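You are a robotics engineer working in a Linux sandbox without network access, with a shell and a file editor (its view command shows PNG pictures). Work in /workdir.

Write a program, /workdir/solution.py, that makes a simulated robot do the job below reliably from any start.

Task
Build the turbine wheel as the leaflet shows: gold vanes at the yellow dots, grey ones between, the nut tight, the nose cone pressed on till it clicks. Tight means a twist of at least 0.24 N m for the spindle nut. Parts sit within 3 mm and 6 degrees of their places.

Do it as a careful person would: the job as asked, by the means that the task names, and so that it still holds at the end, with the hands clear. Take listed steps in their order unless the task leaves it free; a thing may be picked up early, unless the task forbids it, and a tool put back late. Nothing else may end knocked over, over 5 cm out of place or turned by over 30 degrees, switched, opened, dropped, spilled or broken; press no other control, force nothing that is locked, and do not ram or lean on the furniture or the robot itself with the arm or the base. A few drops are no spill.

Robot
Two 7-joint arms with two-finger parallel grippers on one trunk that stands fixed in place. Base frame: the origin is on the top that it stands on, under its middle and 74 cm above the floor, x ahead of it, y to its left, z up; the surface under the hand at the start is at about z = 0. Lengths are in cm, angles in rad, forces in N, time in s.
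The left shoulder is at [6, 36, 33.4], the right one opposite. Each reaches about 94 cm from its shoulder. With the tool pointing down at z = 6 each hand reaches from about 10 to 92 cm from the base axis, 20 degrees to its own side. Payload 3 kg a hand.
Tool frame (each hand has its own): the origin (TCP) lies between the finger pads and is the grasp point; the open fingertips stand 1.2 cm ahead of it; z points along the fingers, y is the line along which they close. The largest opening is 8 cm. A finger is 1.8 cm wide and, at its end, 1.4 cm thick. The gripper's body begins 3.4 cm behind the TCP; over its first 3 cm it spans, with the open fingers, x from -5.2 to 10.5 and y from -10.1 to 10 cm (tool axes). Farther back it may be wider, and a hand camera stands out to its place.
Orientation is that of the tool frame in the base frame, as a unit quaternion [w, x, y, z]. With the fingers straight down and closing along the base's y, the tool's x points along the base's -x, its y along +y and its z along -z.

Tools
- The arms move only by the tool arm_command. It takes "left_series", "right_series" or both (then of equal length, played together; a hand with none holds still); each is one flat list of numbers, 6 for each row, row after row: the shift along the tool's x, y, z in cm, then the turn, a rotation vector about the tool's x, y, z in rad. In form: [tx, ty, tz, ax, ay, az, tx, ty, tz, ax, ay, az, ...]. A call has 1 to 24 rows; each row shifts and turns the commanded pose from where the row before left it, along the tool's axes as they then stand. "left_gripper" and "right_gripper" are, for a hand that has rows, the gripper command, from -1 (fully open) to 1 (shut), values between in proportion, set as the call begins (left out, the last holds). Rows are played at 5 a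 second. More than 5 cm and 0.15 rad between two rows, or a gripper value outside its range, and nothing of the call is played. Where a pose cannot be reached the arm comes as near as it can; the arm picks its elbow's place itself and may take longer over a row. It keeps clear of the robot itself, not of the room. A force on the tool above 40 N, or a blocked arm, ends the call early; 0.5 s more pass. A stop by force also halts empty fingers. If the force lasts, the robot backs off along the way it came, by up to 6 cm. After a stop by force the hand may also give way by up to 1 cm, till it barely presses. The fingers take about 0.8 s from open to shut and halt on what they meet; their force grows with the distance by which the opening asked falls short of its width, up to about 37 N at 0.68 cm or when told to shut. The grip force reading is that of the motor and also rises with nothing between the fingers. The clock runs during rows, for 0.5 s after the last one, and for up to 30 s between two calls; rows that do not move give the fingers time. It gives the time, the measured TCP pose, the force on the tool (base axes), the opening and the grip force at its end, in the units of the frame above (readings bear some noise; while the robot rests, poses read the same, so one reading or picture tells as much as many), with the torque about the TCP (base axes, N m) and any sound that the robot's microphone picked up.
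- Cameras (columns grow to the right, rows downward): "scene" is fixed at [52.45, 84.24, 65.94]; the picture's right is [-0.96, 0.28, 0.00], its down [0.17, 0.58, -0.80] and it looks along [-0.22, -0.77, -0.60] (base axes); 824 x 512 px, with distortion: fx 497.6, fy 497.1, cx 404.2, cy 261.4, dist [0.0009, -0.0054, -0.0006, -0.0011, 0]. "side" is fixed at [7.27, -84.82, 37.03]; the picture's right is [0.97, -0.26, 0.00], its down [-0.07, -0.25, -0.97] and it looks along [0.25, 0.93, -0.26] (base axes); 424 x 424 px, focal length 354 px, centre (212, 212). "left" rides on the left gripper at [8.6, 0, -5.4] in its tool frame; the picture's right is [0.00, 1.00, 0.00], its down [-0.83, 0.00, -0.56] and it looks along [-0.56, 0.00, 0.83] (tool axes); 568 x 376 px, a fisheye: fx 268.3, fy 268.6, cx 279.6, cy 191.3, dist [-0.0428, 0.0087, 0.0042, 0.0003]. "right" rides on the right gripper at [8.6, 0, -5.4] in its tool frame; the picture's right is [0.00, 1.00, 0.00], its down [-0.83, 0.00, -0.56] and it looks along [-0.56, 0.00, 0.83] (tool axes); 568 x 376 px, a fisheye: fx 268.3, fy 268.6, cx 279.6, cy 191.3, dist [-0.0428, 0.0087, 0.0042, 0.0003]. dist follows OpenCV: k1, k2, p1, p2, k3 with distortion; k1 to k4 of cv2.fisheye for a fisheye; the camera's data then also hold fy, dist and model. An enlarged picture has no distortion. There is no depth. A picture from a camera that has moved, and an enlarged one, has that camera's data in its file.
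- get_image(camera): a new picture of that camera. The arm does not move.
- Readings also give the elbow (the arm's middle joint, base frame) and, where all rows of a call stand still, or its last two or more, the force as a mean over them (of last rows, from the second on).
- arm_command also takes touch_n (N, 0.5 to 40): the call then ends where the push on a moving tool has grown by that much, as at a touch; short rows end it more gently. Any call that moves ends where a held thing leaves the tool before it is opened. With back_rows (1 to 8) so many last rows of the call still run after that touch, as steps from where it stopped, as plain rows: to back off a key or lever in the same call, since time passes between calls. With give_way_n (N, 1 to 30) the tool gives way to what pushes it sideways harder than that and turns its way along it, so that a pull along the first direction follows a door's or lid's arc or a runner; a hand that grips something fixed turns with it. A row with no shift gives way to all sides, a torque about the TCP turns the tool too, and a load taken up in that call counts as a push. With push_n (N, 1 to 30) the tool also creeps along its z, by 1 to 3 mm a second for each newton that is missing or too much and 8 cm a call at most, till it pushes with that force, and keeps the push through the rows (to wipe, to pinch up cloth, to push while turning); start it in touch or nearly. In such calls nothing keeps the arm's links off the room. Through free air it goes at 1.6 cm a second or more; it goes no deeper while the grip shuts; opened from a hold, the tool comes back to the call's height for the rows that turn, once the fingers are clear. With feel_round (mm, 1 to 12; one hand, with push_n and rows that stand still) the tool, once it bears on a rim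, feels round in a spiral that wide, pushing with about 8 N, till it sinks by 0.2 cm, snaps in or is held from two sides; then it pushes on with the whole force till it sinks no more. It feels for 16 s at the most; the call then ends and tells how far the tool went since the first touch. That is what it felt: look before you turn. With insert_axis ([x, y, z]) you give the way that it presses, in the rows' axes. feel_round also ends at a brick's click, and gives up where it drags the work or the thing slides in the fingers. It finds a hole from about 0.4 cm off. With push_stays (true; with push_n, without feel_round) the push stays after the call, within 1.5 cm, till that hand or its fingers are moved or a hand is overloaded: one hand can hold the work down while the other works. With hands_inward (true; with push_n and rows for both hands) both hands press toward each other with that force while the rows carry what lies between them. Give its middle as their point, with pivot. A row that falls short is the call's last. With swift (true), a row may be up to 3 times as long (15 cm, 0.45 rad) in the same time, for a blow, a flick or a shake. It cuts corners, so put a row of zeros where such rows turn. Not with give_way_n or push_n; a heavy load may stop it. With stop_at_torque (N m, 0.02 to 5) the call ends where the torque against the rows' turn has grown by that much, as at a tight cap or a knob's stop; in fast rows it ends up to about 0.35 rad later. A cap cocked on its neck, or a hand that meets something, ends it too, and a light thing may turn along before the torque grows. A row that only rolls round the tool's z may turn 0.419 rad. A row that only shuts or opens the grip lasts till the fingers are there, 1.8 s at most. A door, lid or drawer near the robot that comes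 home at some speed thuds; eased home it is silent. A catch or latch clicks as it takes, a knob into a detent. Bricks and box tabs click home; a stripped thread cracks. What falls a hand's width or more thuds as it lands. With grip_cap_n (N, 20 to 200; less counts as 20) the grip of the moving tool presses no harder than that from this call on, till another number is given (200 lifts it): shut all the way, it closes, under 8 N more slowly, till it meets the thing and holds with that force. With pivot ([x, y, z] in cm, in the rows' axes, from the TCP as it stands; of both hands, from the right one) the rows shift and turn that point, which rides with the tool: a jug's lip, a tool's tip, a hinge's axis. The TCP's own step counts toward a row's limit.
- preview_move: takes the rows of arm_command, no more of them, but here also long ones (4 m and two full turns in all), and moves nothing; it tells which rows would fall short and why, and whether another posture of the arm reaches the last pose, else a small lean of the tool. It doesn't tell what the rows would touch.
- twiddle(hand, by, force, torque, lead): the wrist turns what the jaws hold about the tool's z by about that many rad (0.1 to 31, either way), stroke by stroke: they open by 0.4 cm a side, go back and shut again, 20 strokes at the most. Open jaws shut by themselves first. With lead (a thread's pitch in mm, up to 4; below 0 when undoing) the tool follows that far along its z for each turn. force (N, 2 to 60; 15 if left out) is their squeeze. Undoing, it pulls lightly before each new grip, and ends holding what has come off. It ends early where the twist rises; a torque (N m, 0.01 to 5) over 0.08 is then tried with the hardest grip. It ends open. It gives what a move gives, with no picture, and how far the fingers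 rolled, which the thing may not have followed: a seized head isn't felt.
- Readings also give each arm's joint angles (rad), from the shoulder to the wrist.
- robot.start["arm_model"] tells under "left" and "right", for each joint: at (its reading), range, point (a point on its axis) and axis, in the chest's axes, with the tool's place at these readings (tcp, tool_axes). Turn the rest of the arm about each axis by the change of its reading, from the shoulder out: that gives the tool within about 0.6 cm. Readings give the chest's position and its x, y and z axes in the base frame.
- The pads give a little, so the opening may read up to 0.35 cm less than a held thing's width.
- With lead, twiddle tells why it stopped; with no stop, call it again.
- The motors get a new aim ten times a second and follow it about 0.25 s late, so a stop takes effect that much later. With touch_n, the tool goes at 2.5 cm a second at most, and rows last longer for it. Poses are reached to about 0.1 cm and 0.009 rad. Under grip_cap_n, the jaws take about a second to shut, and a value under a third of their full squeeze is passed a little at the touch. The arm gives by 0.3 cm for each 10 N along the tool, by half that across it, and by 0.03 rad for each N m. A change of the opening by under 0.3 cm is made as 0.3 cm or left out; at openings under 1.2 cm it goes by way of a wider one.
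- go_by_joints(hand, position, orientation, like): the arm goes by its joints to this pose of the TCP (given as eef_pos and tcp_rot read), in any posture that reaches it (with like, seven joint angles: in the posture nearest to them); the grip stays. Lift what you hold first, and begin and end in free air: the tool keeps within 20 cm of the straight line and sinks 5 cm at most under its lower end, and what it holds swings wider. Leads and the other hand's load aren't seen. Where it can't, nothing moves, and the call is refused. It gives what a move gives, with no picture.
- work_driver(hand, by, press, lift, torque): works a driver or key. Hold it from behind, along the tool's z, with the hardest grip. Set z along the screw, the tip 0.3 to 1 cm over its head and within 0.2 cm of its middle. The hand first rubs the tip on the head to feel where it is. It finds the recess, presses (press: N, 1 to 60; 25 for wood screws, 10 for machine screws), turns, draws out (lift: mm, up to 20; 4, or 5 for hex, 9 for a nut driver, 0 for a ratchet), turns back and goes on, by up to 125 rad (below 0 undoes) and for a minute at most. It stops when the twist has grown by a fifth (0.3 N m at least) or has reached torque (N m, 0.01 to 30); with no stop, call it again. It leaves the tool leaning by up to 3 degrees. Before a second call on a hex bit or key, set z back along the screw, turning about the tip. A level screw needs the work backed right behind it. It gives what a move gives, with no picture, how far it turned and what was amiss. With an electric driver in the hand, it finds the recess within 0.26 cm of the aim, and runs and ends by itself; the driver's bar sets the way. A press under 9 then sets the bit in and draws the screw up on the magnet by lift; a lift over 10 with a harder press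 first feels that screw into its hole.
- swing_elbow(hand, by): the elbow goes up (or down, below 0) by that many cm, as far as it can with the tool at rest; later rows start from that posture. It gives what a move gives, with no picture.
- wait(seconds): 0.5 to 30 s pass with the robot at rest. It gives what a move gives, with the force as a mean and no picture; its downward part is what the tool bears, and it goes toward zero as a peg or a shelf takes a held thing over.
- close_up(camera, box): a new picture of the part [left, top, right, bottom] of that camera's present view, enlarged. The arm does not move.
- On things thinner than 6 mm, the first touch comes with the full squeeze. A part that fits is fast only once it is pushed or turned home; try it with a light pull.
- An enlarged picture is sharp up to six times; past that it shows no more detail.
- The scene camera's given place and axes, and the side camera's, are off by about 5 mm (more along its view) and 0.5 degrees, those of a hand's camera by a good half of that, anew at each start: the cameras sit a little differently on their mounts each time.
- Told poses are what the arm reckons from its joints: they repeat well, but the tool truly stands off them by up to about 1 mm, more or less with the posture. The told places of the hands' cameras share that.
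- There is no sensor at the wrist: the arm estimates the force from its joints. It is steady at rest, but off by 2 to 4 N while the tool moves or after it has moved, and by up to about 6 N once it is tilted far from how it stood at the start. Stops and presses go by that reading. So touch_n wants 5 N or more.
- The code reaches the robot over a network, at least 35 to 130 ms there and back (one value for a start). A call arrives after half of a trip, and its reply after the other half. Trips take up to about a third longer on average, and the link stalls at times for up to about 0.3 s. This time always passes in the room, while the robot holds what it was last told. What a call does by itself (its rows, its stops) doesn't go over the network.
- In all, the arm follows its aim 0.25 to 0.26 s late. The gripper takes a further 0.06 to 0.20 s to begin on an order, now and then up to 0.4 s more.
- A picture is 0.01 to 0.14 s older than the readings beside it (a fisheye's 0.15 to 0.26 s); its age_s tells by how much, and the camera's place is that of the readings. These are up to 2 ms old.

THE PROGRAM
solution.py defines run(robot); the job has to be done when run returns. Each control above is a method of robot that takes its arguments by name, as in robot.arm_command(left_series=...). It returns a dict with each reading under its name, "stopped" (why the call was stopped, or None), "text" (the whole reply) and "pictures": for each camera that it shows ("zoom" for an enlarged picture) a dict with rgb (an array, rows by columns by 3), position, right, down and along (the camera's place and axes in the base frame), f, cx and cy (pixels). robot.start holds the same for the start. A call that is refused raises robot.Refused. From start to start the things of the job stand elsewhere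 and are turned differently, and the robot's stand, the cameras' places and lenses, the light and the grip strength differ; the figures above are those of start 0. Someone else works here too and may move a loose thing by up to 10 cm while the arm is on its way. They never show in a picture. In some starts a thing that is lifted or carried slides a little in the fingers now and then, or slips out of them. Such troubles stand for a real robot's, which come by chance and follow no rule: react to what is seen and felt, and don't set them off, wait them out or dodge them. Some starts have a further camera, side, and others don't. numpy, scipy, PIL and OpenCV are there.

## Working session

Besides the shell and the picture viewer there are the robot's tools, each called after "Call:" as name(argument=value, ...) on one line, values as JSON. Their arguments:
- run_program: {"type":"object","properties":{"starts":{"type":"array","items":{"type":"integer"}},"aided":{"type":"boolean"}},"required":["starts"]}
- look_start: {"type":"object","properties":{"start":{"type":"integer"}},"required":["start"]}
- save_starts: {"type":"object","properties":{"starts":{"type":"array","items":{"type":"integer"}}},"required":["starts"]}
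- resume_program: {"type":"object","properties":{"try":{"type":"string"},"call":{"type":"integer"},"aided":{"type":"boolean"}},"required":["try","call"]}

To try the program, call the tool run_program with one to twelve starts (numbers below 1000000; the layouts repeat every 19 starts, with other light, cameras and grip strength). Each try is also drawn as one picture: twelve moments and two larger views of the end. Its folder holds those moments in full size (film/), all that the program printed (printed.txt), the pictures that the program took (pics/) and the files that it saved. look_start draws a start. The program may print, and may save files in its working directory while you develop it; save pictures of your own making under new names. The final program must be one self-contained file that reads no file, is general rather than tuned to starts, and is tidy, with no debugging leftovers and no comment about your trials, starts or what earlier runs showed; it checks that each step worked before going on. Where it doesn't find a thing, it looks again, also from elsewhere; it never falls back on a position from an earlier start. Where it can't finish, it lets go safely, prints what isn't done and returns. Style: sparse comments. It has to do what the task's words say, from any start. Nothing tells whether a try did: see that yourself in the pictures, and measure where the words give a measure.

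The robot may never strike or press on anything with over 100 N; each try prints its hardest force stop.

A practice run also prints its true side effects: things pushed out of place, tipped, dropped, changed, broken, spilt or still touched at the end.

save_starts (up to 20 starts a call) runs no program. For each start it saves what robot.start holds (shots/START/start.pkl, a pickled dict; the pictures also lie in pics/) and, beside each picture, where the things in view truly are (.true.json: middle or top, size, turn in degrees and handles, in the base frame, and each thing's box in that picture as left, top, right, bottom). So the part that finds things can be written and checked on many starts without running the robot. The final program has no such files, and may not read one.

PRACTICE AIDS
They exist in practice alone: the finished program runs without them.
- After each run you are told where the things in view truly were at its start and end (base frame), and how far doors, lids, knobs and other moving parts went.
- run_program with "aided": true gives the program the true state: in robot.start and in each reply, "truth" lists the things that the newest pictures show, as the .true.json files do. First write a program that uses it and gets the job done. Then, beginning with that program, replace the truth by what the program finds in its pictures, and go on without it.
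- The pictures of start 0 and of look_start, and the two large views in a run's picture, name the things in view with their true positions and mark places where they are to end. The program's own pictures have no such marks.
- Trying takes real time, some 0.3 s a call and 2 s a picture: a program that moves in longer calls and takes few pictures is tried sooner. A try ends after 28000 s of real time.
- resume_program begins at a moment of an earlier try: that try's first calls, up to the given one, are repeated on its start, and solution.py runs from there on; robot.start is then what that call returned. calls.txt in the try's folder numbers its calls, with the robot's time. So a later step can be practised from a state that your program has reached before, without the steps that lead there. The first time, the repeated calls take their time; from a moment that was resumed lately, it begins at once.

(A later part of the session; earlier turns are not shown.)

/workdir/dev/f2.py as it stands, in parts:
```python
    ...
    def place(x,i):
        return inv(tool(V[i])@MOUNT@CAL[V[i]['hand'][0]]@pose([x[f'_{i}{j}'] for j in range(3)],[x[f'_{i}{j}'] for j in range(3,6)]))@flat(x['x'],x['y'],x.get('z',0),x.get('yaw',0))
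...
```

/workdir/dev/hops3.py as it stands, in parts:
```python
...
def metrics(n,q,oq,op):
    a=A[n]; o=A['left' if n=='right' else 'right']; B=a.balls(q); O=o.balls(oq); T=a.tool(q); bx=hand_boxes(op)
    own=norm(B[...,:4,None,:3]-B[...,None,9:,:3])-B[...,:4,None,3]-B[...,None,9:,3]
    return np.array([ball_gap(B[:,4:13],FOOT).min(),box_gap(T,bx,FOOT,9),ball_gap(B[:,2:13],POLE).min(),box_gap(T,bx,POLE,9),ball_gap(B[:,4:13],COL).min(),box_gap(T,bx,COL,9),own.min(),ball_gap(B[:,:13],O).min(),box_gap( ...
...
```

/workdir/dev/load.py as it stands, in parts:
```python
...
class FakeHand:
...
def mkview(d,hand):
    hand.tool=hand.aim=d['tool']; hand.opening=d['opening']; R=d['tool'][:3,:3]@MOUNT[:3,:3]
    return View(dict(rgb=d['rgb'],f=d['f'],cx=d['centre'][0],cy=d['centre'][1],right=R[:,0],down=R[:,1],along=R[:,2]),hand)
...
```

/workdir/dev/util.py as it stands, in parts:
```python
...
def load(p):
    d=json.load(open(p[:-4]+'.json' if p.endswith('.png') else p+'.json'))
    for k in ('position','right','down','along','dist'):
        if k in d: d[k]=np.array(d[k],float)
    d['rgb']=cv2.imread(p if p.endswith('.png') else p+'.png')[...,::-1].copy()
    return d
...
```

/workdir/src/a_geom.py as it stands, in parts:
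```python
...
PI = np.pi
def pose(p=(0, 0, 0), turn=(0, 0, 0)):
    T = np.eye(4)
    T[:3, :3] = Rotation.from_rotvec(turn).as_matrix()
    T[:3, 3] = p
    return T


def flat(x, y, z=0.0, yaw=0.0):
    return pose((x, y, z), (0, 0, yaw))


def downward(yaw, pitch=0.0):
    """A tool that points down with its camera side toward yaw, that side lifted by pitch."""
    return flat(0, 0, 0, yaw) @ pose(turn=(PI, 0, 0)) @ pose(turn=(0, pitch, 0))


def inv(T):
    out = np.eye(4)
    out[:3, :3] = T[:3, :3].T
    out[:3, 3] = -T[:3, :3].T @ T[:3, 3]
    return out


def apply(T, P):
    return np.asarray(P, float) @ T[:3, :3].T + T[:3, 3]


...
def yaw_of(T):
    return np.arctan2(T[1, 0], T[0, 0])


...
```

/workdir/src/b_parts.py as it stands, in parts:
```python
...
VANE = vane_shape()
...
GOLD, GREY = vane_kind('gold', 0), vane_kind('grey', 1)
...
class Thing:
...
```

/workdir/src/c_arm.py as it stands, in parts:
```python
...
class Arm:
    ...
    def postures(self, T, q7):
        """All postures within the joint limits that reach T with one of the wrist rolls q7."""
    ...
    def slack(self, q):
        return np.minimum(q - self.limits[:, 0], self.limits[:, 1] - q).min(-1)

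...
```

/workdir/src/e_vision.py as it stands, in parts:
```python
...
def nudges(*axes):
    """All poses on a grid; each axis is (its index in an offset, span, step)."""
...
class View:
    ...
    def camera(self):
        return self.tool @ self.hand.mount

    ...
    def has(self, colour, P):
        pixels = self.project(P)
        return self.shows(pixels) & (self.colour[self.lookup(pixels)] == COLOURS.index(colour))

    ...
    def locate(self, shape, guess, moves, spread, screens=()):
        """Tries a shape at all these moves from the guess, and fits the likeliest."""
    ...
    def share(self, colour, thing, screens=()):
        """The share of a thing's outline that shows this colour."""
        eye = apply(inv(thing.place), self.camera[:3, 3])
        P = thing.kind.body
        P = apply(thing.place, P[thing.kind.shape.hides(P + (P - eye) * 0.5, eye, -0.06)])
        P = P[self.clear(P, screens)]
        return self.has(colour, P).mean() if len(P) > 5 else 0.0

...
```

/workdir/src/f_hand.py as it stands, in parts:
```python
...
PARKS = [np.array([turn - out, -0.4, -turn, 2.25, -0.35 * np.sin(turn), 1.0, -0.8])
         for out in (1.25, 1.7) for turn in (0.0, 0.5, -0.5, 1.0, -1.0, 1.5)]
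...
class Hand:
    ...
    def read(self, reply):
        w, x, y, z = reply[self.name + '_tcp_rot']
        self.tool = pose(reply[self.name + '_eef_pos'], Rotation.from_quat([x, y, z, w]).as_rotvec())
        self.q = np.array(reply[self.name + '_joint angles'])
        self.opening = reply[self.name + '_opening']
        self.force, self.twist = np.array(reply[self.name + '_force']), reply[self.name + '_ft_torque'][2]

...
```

Call:
run_program(starts=[7])

```text
start 7: the program ran to its end; ended at 35 s after 33 calls; force stops 0; side effects: none; picture: runs/028_start7/film.png
truly, at the start (base frame, cm): brass sleeve middle [8.5, 11.2, 0.8], turned 64.0 degrees; turbine disc middle [46.8, 32.9, 2.1], turned 13.0 degrees; gold turbine vane middle [11.6, 18.8, 1.1], turned 96.0 degrees; grey turbine vane middle [16.1, 12.7, 1.1], turned 89.0 degrees; gold turbine vane middle [19.6, 26.8, 1.1], turned 74.0 degrees; grey turbine vane middle [23.7, 12.9, 1.1], turned 60.0 degrees; gold turbine vane middle [30.8, 24.0, 1.1], turned 74.0 degrees; grey turbine vane middle [3.4, 22.9, 1.1], turned 132.0 degrees; gold turbine vane middle [21.9, -11.0, 1.1], turned -76.0 degrees; grey turbine vane middle [10.6, -15.1, 1.1], turned -73.0 degrees; gold turbine vane middle [39.5, -16.4, 1.1], turned -71.0 degrees; grey turbine vane middle [21.1, -24.9, 1.1], turned -89.0 degrees; gold turbine vane middle [4.3, -13.0, 1.1], turned -71.0 degrees; grey turbine vane middle [32.1, -13.6, 1.1], turned -55.0 degrees; cover plate middle [12.1, -1.2, 1.0], turned 170.0 degrees; thick washer middle [23.6, -42.2, 0.5], turned 122.0 degrees
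truly, at the end (base frame, cm): brass sleeve middle [8.5, 11.2, 0.8], turned 64.0 degrees; turbine disc middle [46.8, 32.9, 2.1], turned 13.0 degrees; gold turbine vane middle [11.6, 18.8, 1.1], turned 96.0 degrees; grey turbine vane middle [16.1, 12.7, 1.1], turned 89.0 degrees; gold turbine vane middle [19.6, 26.8, 1.1], turned 74.0 degrees; grey turbine vane middle [23.7, 12.9, 1.1], turned 60.0 degrees; gold turbine vane middle [30.8, 24.0, 1.1], turned 74.0 degrees; grey turbine vane middle [3.4, 22.9, 1.1], turned 132.0 degrees; gold turbine vane middle [21.9, -11.0, 1.1], turned -76.0 degrees; grey turbine vane middle [10.6, -15.1, 1.1], turned -73.0 degrees; gold turbine vane middle [39.5, -16.4, 1.1], turned -71.0 degrees; grey turbine vane middle [21.1, -24.9, 1.1], turned -89.0 degrees; gold turbine vane middle [4.3, -13.0, 1.1], turned -71.0 degrees; grey turbine vane middle [32.1, -13.6, 1.1], turned -55.0 degrees; cover plate middle [12.1, -1.2, 1.0], turned 170.0 degrees; thick washer middle [23.6, -42.2, 0.5], turned 122.0 degrees
dy; short by 19.0 cm and 0.75 rad; no clear posture reaches the last pose from here; it does with the tool turned by [0.0, 0.262, 0.0] rad about the base axes)
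26 1.57 162 right hand would fall short: row 1 (row 1: the arm would meet the robot's body; short by 15.6 cm and 0.646 rad; another posture of the arm reaches the last pose)
29 1.57 218 every row is in reach
23.6 -1.57 137 hand would fall short: row 1 (row 1: the arm would meet the robot's body; short by 19.6 cm and 0.785 rad; no clear posture reaches the last pose from here; it does with the tool turned by [0.0, 0.262, 0.0] rad about the base axes)
26 -1.57 171 right hand would fall short: row 1 (row 1: the arm would meet the robot's body; short by 17.4 cm and 0.716 rad; another posture of the arm reaches the last pose)
29 -1.57 276 every row is in reach
23.6 3.14 155 t hand would fall short: row 1 (row 1: the arm would meet the robot's body; short by 19.2 cm and 0.0 rad; no clear posture reaches the last pose from here; it does with the tool turned by [0.0, 0.262, 0.0] rad about the base axes)
26 3.14 178 right hand would fall short: row 1 (row 1: the arm would meet the robot's body; short by 15.7 cm and 0.0 rad; another posture of the arm reaches the last pose)
29 3.14 281 every row is in reach
pole every row is in reach
pole every row is in reach
(-8, 0, 0) [ 8.  -8.9 21. ] left hand would fall short: row 7, 8, 9, 10, 11, 12, 13, 14, 15, 16 (row 7: the arm would meet the robot's body; short by 0.5 cm and 0.0 rad; no clear posture reaches the last pose from here; it does with the tool turned by [0.14, 0.506, 0.0] rad about the base axes)
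(0, 8, 0) [ 8.  -8.9 21. ] every row is in reach
(0, 0, -14) [ 8.  -8.9 21. ] left hand would fall short: row 14 (row 14: the arm would meet the robot's body; short by 1.0 cm and 0.0 rad; another posture of the arm reaches the last pose)
(0, -16, 0) [ 8.  -8.9 21. ] left hand would fall short: row 9, 10, 11, 12, 13, 14, 15, 16 (row 9: the arm would meet the other arm; short by 0.7 cm and 0.0 rad; no clear posture reaches the last pose from here)
base every row is in reach
[ 0.672  0.548  0.89   2.293 -0.761  0.627 -2.848] [  3.59 -15.44   9.35]
(0, 0, -7) every row is in reach
(0, -8, 0) left hand would fall short: row 4, 5, 6, 7, 8, 9, 10, 11, 12, 13, 14, 15, 16 (row 4: the arm would meet the robot's body; short by 0.5 cm and 0.0 rad; no clear posture reaches the last pose from here; it does with the tool turned by [-0.454, -0.262, 0.0] rad about the base axes)
```

```bash
cd /workdir && cat > /tmp/s.py <<'E'
exec(open('/workdir/dev/hops3.py').read().split('ok=[]')[0])
np.set_printoptions(precision=2)
a=A['right']; print(a.limits)
for x in (23.6,26,29):
    T=pose((x,-42.3,1.4))@downward(0); q=a.postures(T,np.arange(-3.6,2.06,0.005)); 
    for fl in (0,1):
        s=q[(q[:,5]<0)==fl]
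        if len(s):
            k=np.argsort(-a.slack(s))[:2]
            for i in k: print(x,fl,s[i],a.slack(s[i]).round(2),metrics('right',s[i][None],PARKS[0],5))
E
python3 /tmp/s.py; head -c 900 runs/028_start7/printed.txt; grep -A12 "take \[('washer', 'right'" runs/027_start7/trace.txt | sed -n '14,24p' | cut -c1-200
```

```text
[[-2.86  2.86]
 [-1.73  1.73]
 [-2.86  2.86]
 [ 0.1   3.04]
 [-2.86  2.86]
 [-0.58  3.12]
 [-3.65  2.08]]
23.6 0 [-0.59  0.33  0.02  2.82 -2.64  0.01 -1.07] 0.22 [9.   9.   9.   9.   5.5  2.6  9.   9.   9.   2.16]
23.6 0 [-0.1   0.33 -0.02  2.82  2.64  0.01  0.38] 0.22 [9.   9.   9.   9.   5.5  2.6  9.   9.   9.   2.16]
23.6 1 [-0.15  0.34  0.    2.81  2.73 -0.    0.25] 0.13 [9.   9.   9.   9.   5.5  2.6  9.   9.   9.   1.31]
23.6 1 [-0.53  0.34 -0.    2.81 -2.73 -0.   -0.94] 0.13 [9.   9.   9.   9.   5.5  2.6  9.   9.   9.   1.29]
26 0 [-0.6   0.33  0.    2.81 -2.38  0.   -1.37] 0.23 [9.   9.   9.   9.   7.69 4.87 9.   9.   9.   2.3 ]
26 0 [-0.01  0.33 -0.    2.81  2.38  0.    0.75] 0.23 [9.   9.   9.   9.   7.69 4.87 9.   9.   9.   2.3 ]
26 1 [-0.47  0.35 -0.05  2.76 -2.58 -0.04 -1.08] 0.27 [9.   9.   9.   9.   7.69 4.87 9.   9.   9.   2.75]
26 1 [-0.14  0.35  0.05  2.76  2.58 -0.04  0.46] 0.27 [9.   9.   9.   9.   7.69 4.87 9.   9.   9.   2.75]
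29 0 [ 0.07  0.33 -0.    2.81  2.03  0.    1.18] 0.23 [9.   9.   9.   9.   9.   7.76 9.   9.   9.   2.3 ]
29 0 [-0.61  0.33  0.    2.81 -2.03  0.   -1.72] 0.23 [9.   9.   9.   9.   6.58 7.76 9.   9.   9.   2.3 ]
29 1 [-0.22  0.38  0.15  2.69  2.51 -0.1   0.55] 0.35 [9.   9.   9.   9.   9.   7.76 9.   9.   9.   3.5 ]
29 1 [-0.32  0.38 -0.15  2.69 -2.51 -0.1  -1.09] 0.35 [9.   9.   9.   9.   9.   7.76 9.   9.   9.   3.5 ]
from start right hand would fall short: row 1 (row 1: the arm would meet the robot's body; short by 19.1 cm and 0.506 rad; another posture of the arm reaches the last pose)
23.6 0 167 right hand would fall short: row 1 (row 1: the arm would meet the robot's body; short by 19.6 cm and 1.571 rad; another posture of the arm reaches the last pose)
26 0 192 right hand would fall short: row 1 (row 1: the arm would meet the robot's body; short by 15.6 cm and 1.257 rad; another posture of the arm reaches the last pose)
29 0 282 right hand would fall short: row 1 (row 1: joint 4, 7 at its end (1 is at the shoulder); short by 5.7 cm and 0.489 rad; another posture of the arm reaches the last pose)
23.6 1.57 152  hand would fall short: row 1 (row 1: the arm would meet the robot's body; short by 19.0 cm and 0.75 rad; no clear posture reaches the last pose from here; it does with the tool turned by [0  t=1421 l go_by_j {} -> [21.46 82.36 45.75] F[-0.7 -0.6 -0.9] M-0.02 o=8.0 g=0.1  
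  t=1424 r go_by_j {} -> [ 23.63 -42.52  14.39] F[ 0.2  1.5 -2.5] M-0.09 o=5.69 g=0.0  
  t=1426 r wait {'seconds': 0.5} -> [ 23.67 -42.48  14.37] F[-0.2  1.5 -1.8] M-0.08 o=5.69 g=0.1  
 view 93 f=1354 tool-aim [ 0.029 -0.013  0.    -0.001  0.001 -0.002]
   locate washer score 0.91 off [-0.073  0.157  0.003 -0.    -0.003 -0.02 ]
  t=1427 r arm_com {} -> [ 23.5  -42.31  14.35] F[-0.2  0.1 -2. ] M-0.06 o=5.69 g=0.2  
!! SETBACK the right arm cannot go on from this posture
== add ['washer'] cpu 111
## state 1426.9
== take [('washer', 'right', array([ 23.569, -42.334]), np.float64(0.0))] cpu 111
  t=1428 r arm_com {'right_gripper': -0.42500000000000004} -> [ 23.51 -42.3   14.36] F[-0.3  0.4 -1.8] M-0.07 o=5.69 g=0.1  
```

```bash
cd /workdir && awk '/take \[\(.nut/{f=1} f' runs/027_start0/trace.txt | cut -c1-330 | sed -n '14,125p' | grep -v "^##"
```

```text
  t=888 l go_by_j {} -> [37.51  0.13 17.52] F[ 0.4  0.2 -0.8] M0.09 o=3.54 g=37.1  
  t=890 l wait {'seconds': 0.5} -> [37.51  0.09 17.52] F[ 0.5  0.1 -0.6] M0.09 o=3.54 g=37.0  
 view 82 f=425 tool-aim [ 0.028 -0.009  0.02   0.002 -0.001  0.005]
   fit nut score 0.85 off [-0.009 -0.003  0.003  0.002  0.007  0.   ]
   locate nut score 0.85 off [-0.012 -0.003  0.002  0.002  0.008  0.   ]
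   fit stand score 0.78 off [-0.007  0.     0.003 -0.     0.    -0.001]
  t=891 l arm_com {} -> [37.52  0.08 17.6 ] F[ 0.1 -1.9 -0.3] M0.08 o=3.54 g=36.8  
  t=895 l arm_com {'touch_n': 8} -> [37.49  0.03 13.31] F[ 1.1 -0.2  0.4] M-0.14 o=3.54 g=37.1 STOP stopped in row 17 (left hand): the force on the tool changed by as much as was asked; the commanded pose now lies on the row's line, as far along as the tool got 
  t=896 l arm_com {'left_gripper': -0.08749999999999991} -> [37.49  0.03 13.31] F[1.  1.1 1.8] M-0.14 o=4.32 g=0.1  
  t=897 l arm_com {'touch_n': 8} -> [37.49  0.03 13.3 ] F[1.  1.  1.8] M-0.14 o=4.32 g=0.1  
== screw_nut ['left'] cpu 65
  t=963 l twiddle {'by': 31, 'force': 15, 'torque': 0.25, 'lead': 1.75} -> [37.5   0.04 12.75] F[-1.  -0.7  1.1] M0.05 o=5.47 g=0.0  
  t=1028 l twiddle {'by': 31, 'force': 15, 'torque': 0.25, 'lead': 1.75} -> [37.47  0.07 12.44] F[ 0.4 -1.4  0.5] M0.2 o=5.44 g=0.0  
  t=1094 l twiddle {'by': 31, 'force': 15, 'torque': 0.25, 'lead': 1.75} -> [37.56  0.05 12.76] F[0.6 0.5 0.5] M0.15 o=5.44 g=0.0  
  t=1124 l twiddle {'by': 31, 'force': 15, 'torque': 0.25, 'lead': 1.75} -> [37.56  0.03 12.91] F[-0.6  1.4  0. ] M0.09 o=5.44 g=0.2 STOP the twist at the wrist rose to the torque asked for 
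  t=1125 l arm_com {} -> [37.59  0.02 12.89] F[0.2 0.3 1. ] M-0.03 o=5.44 g=0.1  
  t=1127 l arm_com {'left_gripper': 1.0} -> [37.54  0.04 12.88] F[-1.4 -0.1  0.7] M-0.09 o=3.5 g=37.0  
  t=1128 l arm_com {} -> [37.59  0.   12.96] F[ 2.  -0.7  0.7] M0.28 o=3.54 g=36.9  
  t=1129 l arm_com {'left_gripper': -0.08749999999999991} -> [37.58  0.   12.95] F[-0.2 -0.4  0. ] M-0.03 o=4.32 g=0.0  
  t=1130 l arm_com {} -> [37.59  0.02 12.94] F[ 0.4 -0.4  0.6] M0.01 o=4.32 g=0.0  
  t=1132 l arm_com {'left_gripper': 1.0} -> [37.53  0.06 12.94] F[-0.8  0.5  0.8] M0.07 o=3.5 g=37.0  
  t=1133 l arm_com {} -> [37.55  0.   12.94] F[-0.9 -0.2  0.4] M0.24 o=3.54 g=37.1  
  t=1134 l arm_com {'left_gripper': -0.08749999999999991} -> [37.55  0.   12.93] F[-0.5  0.4  1.7] M-0.02 o=4.32 g=0.0  
  t=1135 l arm_com {} -> [37.63  0.06 12.94] F[ 0.5 -0.6  0.6] M0.0 o=4.32 g=0.1  
  t=1137 l arm_com {'left_gripper': 1.0} -> [37.55  0.08 12.89] F[-1.8  2.4  0.9] M0.03 o=3.5 g=36.8  
  t=1138 l arm_com {} -> [37.61  0.01 12.96] F[ 3.2 -0.6  3. ] M0.45 o=3.54 g=36.6  
  t=1139 l arm_com {'left_gripper': -0.08749999999999991} -> [37.58  0.03 12.93] F[-0.6  0.1  0.9] M-0.14 o=4.32 g=0.2  
  t=1140 l arm_com {} -> [37.58  0.06 12.9 ] F[-0.7 -1.1  1.1] M-0.13 o=4.32 g=0.0  
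  t=1141 l arm_com {'left_gripper': 1.0} -> [37.56  0.06 12.89] F[-1.9  0.2  2. ] M0.14 o=3.5 g=36.7  
  t=1143 l arm_com {} -> [37.61  0.02 12.97] F[-0.1  0.3  4.4] M0.52 o=3.5 g=37.2  
  t=1144 l arm_com {'left_gripper': -0.08749999999999991} -> [37.61  0.05 12.9 ] F[0.2 0.7 1.5] M-0.01 o=4.28 g=0.1  
  t=1145 l arm_com {} -> [37.61  0.07 12.95] F[ 0.6 -0.5  2.2] M-0.17 o=4.28 g=0.1  
  t=1146 l arm_com {'left_gripper': 1.0} -> [37.56  0.09 12.88] F[-1.5  1.3  1.4] M0.16 o=3.5 g=37.0  
  t=1147 l arm_com {} -> [37.55  0.01 12.98] F[-0.9  1.2  3.8] M0.31 o=3.54 g=37.0  
  t=1148 l arm_com {'left_gripper': -0.08749999999999991} -> [37.56  0.03 12.9 ] F[-0.1 -0.2  0.6] M0.04 o=4.28 g=0.1  
  t=1149 l arm_com {} -> [37.62  0.1  12.99] F[-1.1  1.4  1.7] M0.03 o=4.28 g=0.1  
  t=1151 l arm_com {} -> [37.58  0.1  17.54] F[0.4 0.4 0.6] M-0.01 o=4.28 g=0.1  
== inspect ['left', 'nut'] cpu 66
  t=1152 l arm_com {'left_gripper': -1.0} -> [37.58  0.02 17.54] F[1.1 0.8 0.8] M-0.02 o=7.99 g=0.0  
  t=1153 l wait {'seconds': 0.5} -> [37.58  0.02 17.54] F[1.1 0.8 0.8] M-0.03 o=7.99 g=0.1  
 view 83 f=412 tool-aim [ 0.011  0.02   0.016 -0.002  0.     0.003]
   fit stand score 0.69 off [ 0.001 -0.01   0.006  0.     0.001  0.   ]
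   locate nut score 0.75 off [-0.034  0.023 -0.019  0.01   0.008 -0.   ]
== add ['nut'] cpu 66
== add ['nose cone'] cpu 66
== take [('nose cone', 'right', array([38.962, 36.217]), np.float64(0.0))] cpu 66
  t=1155 r arm_com {'right_gripper': -0.2250000000000001} -> [ 20.44 -84.4   26.6 ] F[ 0.7 -0.4 -0.3] M0.05 o=4.9 g=0.0  
  t=1158 l go_by_j {} -> [55.21 47.82 30.43] F[-0.8  0.7  0.6] M-0.09 o=7.99 g=0.1  
  t=1160 l go_by_j {} -> [20.44 84.41 26.6 ] F[1.5 0.8 1.1] M0.03 o=7.99 g=0.1  
  t=1162 r go_by_j {} -> [ 60.56 -36.54  38.74] F[ 0.3 -0.9 -0.7] M-0.04 o=4.9 g=0.0  
  t=1165 r go_by_j {} -> [19.59 20.29 31.  ] F[-0.4 -2.5 -0.1] M0.01 o=4.9 g=0.1  
  t=1168 r go_by_j {} -> [38.93 36.26  9.48] F[ 1.6  0.9 -0.5] M0.04 o=4.9 g=0.1  
  t=1169 r wait {'seconds': 0.5} -> [38.94 36.25  9.45] F[ 1.5  1.  -0.4] M0.05 o=4.9 g=0.2  
 view 84 f=856 tool-aim [-0.04   0.004 -0.08   0.002  0.003 -0.002]
   locate nose cone score 0.88 off [ 0.014 -0.024 -0.014  0.     0.001 -0.015]
  t=1170 r arm_com {} -> [38.93 36.24  9.33] F[ 0.9 -0.3 -0.4] M0.07 o=4.9 g=0.0  
  t=1171 r arm_com {} -> [38.99 36.25  5.42] F[ 0.8 -1.8  0.2] M0.18 o=4.9 g=0.1  
  t=1174 r arm_com {'touch_n': 8} -> [38.92 36.2   1.35] F[ 1.9 -0.2 -0.6] M0.19 o=4.9 g=0.1  
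  t=1176 r arm_com {'right_gripper': 1.0} -> [39.   36.23  1.38] F[ 1.1 -1.2  2.8] M0.12 o=3.5 g=36.8  
  t=1178 r arm_com {} -> [38.94 36.13  9.23] F[ 0.6 -0.3  0.2] M0.12 o=3.5 g=37.3  
== fit_in ['right'] cpu 67
  t=1181 r go_by_j {} -> [37.53 -0.   17.6 ] F[ 0.7 -0.9  0.3] M0.09 o=3.5 g=36.5  
  t=1182 r wait {'seconds': 0.5} -> [37.53  0.03 17.58] F[ 0.8 -1.   0.3] M0.09 o=3.5 g=36.6  
 view 85 f=404 tool-aim [ 0.006 -0.007  0.     0.003 -0.002  0.003]
   fit nose cone score 0.79 off [-0.082  0.017 -0.029 -0.002 -0.007  0.   ]
   locate nose cone score 0.79 off [-0.082  0.016 -0.033 -0.002 -0.01   0.   ]
   fit stand score 0.87 off [-0.012 -0.013  0.005  0.    -0.     0.001]
  t=1183 r arm_com {} -> [37.5  -0.11 17.6 ] F[ 0.9 -0.7 -1.5] M0.03 o=3.5 g=36.5  
  t=1187 r arm_com {'touch_n': 8} -> [37.46 -0.02 14.06] F[ 0.5 -0.8 -0.6] M0.08 o=3.5 g=36.8  
== press ['right'] cpu 67
  t=1188 r arm_com {} -> [37.49 -0.02 13.92] F[ 0.6 -1.6  0.1] M0.02 o=3.5 g=36.9  
  t=1189 r arm_com {} -> [37.5  -0.01 13.91] F[ 0.3 -1.5  2.7] M0.04 o=3.5 g=36.8  
  t=1190 r arm_com {} -> [37.52  0.   13.91] F[-0.1 -0.8  6.9] M0.04 o=3.5 g=37.6  
  t=1191 r arm_com {} -> [37.51  0.   13.9 ] F[ 1.4 -2.   9.1] M0.03 o=3.5 g=36.9  
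  t=1192 r arm_com {} -> [37.52  0.01 13.9 ] F[ 0.5 -3.  14. ] M0.03 o=3.5 g=37.0  
  t=1193 r arm_com {} -> [37.48 -0.02 13.94] F[ 2.   1.  -0.8] M0.02 o=3.5 g=37.6  
  t=1194 r arm_com {'right_gripper': -0.08749999999999991} -> [37.48 -0.03 13.93] F[ 1.2 -1.2  0.4] M0.01 o=4.32 g=0.0  
  t=1195 r arm_com {} -> [37.43 -0.06 17.69] F[0.8 0.4 0. ] M-0.14 o=4.32 g=0.1  
== press_tip ['right'] cpu 67
  t=1196 r arm_com {} -> [37.44  0.07 20.41] F[ 0.1 -0.5 -1.3] M-0.04 o=4.32 g=0.1  
  t=1197 r arm_com {'right_gripper': 1.0} -> [37.45  0.06 20.4 ] F[ 0.2 -0.2 -1.2] M-0.03 o=0.0 g=25.5  
  t=1200 r arm_com {'touch_n': 8} -> [37.49  0.1  17.97] F[ 0.1 -0.4 -0.3] M0.15 o=0.0 g=24.8  
== press ['right'] cpu 67
  t=1201 r arm_com {} -> [37.48  0.05 17.82] F[ 1.6 -0.3 -0.3] M0.18 o=0.0 g=25.1  
  t=1202 r arm_com {} -> [37.5   0.07 17.74] F[ 0.7 -1.1  2.7] M0.17 o=0.0 g=25.3  
  t=1203 r arm_com {} -> [37.51  0.09 17.73] F[ 0.2 -1.4  5.1] M0.17 o=0.0 g=25.3  
  t=1204 r arm_com {} -> [37.52  0.14 17.74] F[ 0.  -1.8  9.8] M0.12 o=0.0 g=25.7  
  t=1205 r arm_com {} -> [37.5   0.14 17.74] F[ 0.8 -1.4 11.3] M0.12 o=0.0 g=25.4  
  t=1206 r arm_com {} -> [37.57  0.17 17.72] F[ 0.2 -1.2 14.4] M0.11 o=0.0 g=25.1  
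  t=1207 r arm_com {} -> [37.56  0.19 17.71] F[ 1.2 -0.8 16.7] M0.11 o=0.0 g=25.1  
  t=1208 r arm_com {} -> [37.39  0.04 17.82] F[ 1.1 -0.7  0.2] M0.04 o=0.0 g=25.0  
  t=1209 r arm_com {} -> [37.38  0.06 20.54] F[ 1.8 -0.3  0.1] M0.03 o=0.0 g=25.1  
== inspect ['right', 'nose cone'] cpu 67
  t=1210 r arm_com {'right_gripper': -1.0} -> [37.4   0.04 20.53] F[ 2.1 -0.7  0.5] M0.03 o=7.99 g=0.0  
  t=1211 r wait {'seconds': 0.5} -> [37.4   0.04 20.53] F[ 2.1 -0.7  0.6] M0.02 o=7.99 g=0.1  
 view 86 f=456 tool-aim [-0.018  0.094 -0.18   0.004  0.002  0.   ]
   fit stand score 0.74 off [-0.021 -0.003  0.003  0.    -0.     0.   ]
   locate nose cone score 0.79 off [-0.035 -0.012  0.147  0.006  0.003  0.   ]
== add ['nose cone'] cpu 67
```

```bash
cd /workdir && cat > /tmp/carve.py <<'E'
exec(open('/workdir/dev/load.py').read())
def vof(d):
    h=FakeHand(d['hand']); h.mount=d['mount']; h.mat_tint=d['tint']; d=dict(d,rgb=cv2.imdecode(d['jpg'],1)); return mkview(d,h)
xs=np.array([-1.0,-0.2,0.6,1.4,2.2]); g=np.arange(-1.3,1.301,0.02); Y,Z=np.meshgrid(g,1.1-g)
P=np.stack([np.stack([np.full_like(Y,x),Y,Z],-1) for x in xs]); out=np.zeros(P.shape[:-1]); angs=[]
S=[]
for r in sorted(glob.glob('runs/02[3-7]*/views.pkl')):
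    for i,d in enumerate(pickle.load(open(r,'rb'))):
        if 'jpg' not in d: continue
        for f in d.get('fits',[]):
            if f[0]=='locate' and 'vane' in f[1] and f[2][2,3]<0.3 and f[4]>0.75 and d['f']>600:
                v=vof(d); eye=apply(inv(f[3]),v.camera[:3,3]); a=np.degrees(np.arctan2(eye[1],eye[2]-1.1)); angs.append(round(a))
                if v.share('gold',Thing(GOLD,f[3]))>0.7: S.append((a,v,f[3]))
print(sorted(round(s[0]) for s in S))
d=pickle.load(open('runs/027_start11/views.pkl','rb'))
side=pose((0,0,1.22))@pose(turn=(0,-0.04,0))
extra=[]
for i in (75,77,78,80,82,84,86,88,90,92,94,96,98):
    v=vof(d[i]); f=d[i]['fits'][0]; best=None
    for turn in (0,PI):
        g0=flat(*f[3][:2,3],0,yaw_of(f[3])+turn)@side@pose(turn=(PI/2,0,0))@pose((0,0,-1.1))
        fit=v.locate(VANE,g0,nudges((0,1,0.15),(2,1,0.15),(4,0.2,0.05)),np.array([1,.1,1,.02,.5,.03]))
        best=fit if best is None or fit.score>best.score else best
    eye=apply(inv(best.place),v.camera[:3,3]); a=np.degrees(np.arctan2(eye[1],eye[2]-1.1)); print(i,round(best.score,2),round(a),apply(best.place,[0,0,1.1]).round(2),best.place[2,:3].round(3)); extra.append((a,v,best.place))
pickle.dump([(a,v.colour,v.camera,v.f,v.centre,T,v.rgb) for a,v,T in S+extra],open('/tmp/sil.pkl','wb'))
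rows=[]
for grp in (S,extra):
    out=np.zeros(P.shape[:-1])
    for a,v,T in grp: out+=v.has('mat',apply(T,P))
    rows.append(np.hstack([cv2.resize(np.uint8(255*np.exp(-o/2)),None,fx=2.8,fy=2.8) for o in out]))
cv2.imwrite('/tmp/m.png',np.vstack(rows))
E
python3 /tmp/carve.py
```

```text
[-32, -31, -23, -23, -22, -21, -4, -1, -1, -1, -1, -1, -1, -1, -1, -1, 0, 0, 0, 0, 0, 0, 0, 0, 0, 0, 0, 0, 0, 0, 0, 0, 0, 0, 0, 0, 0, 0, 0, 0, 1, 1, 1, 1, 1, 1, 1, 1, 1, 1, 2, 2, 2, 2, 3, 3, 4, 31, 32]
75 0.94 88 [14.02 16.46  1.18] [ 0.038  0.999 -0.002]
77 0.96 93 [14.07 16.47  1.19] [0.034 0.999 0.001]
78 0.94 89 [14.01 16.49  1.2 ] [ 0.038  0.999 -0.002]
80 0.94 88 [14.04 16.46  1.2 ] [ 0.037  0.999 -0.002]
82 0.8 120 [14.   16.52  1.17] [0.04  0.999 0.007]
84 0.96 86 [19.04 14.82  1.18] [ 0.034  0.999 -0.001]
86 0.96 94 [19.12 14.72  1.15] [ 0.034  0.999 -0.   ]
88 0.96 92 [19.15 14.81  1.17] [0.034 0.999 0.001]
90 0.96 85 [19.16 14.8   1.2 ] [ 0.034  0.999 -0.003]
92 0.96 94 [19.21 14.69  1.17] [0.034 0.999 0.   ]
94 0.96 85 [19.22 14.78  1.18] [ 0.034  0.999 -0.002]
96 0.97 94 [19.31 14.68  1.18] [0.034 0.999 0.   ]
98 0.9 91 [19.22 14.81  1.14] [ 0.039  0.999 -0.001]
```

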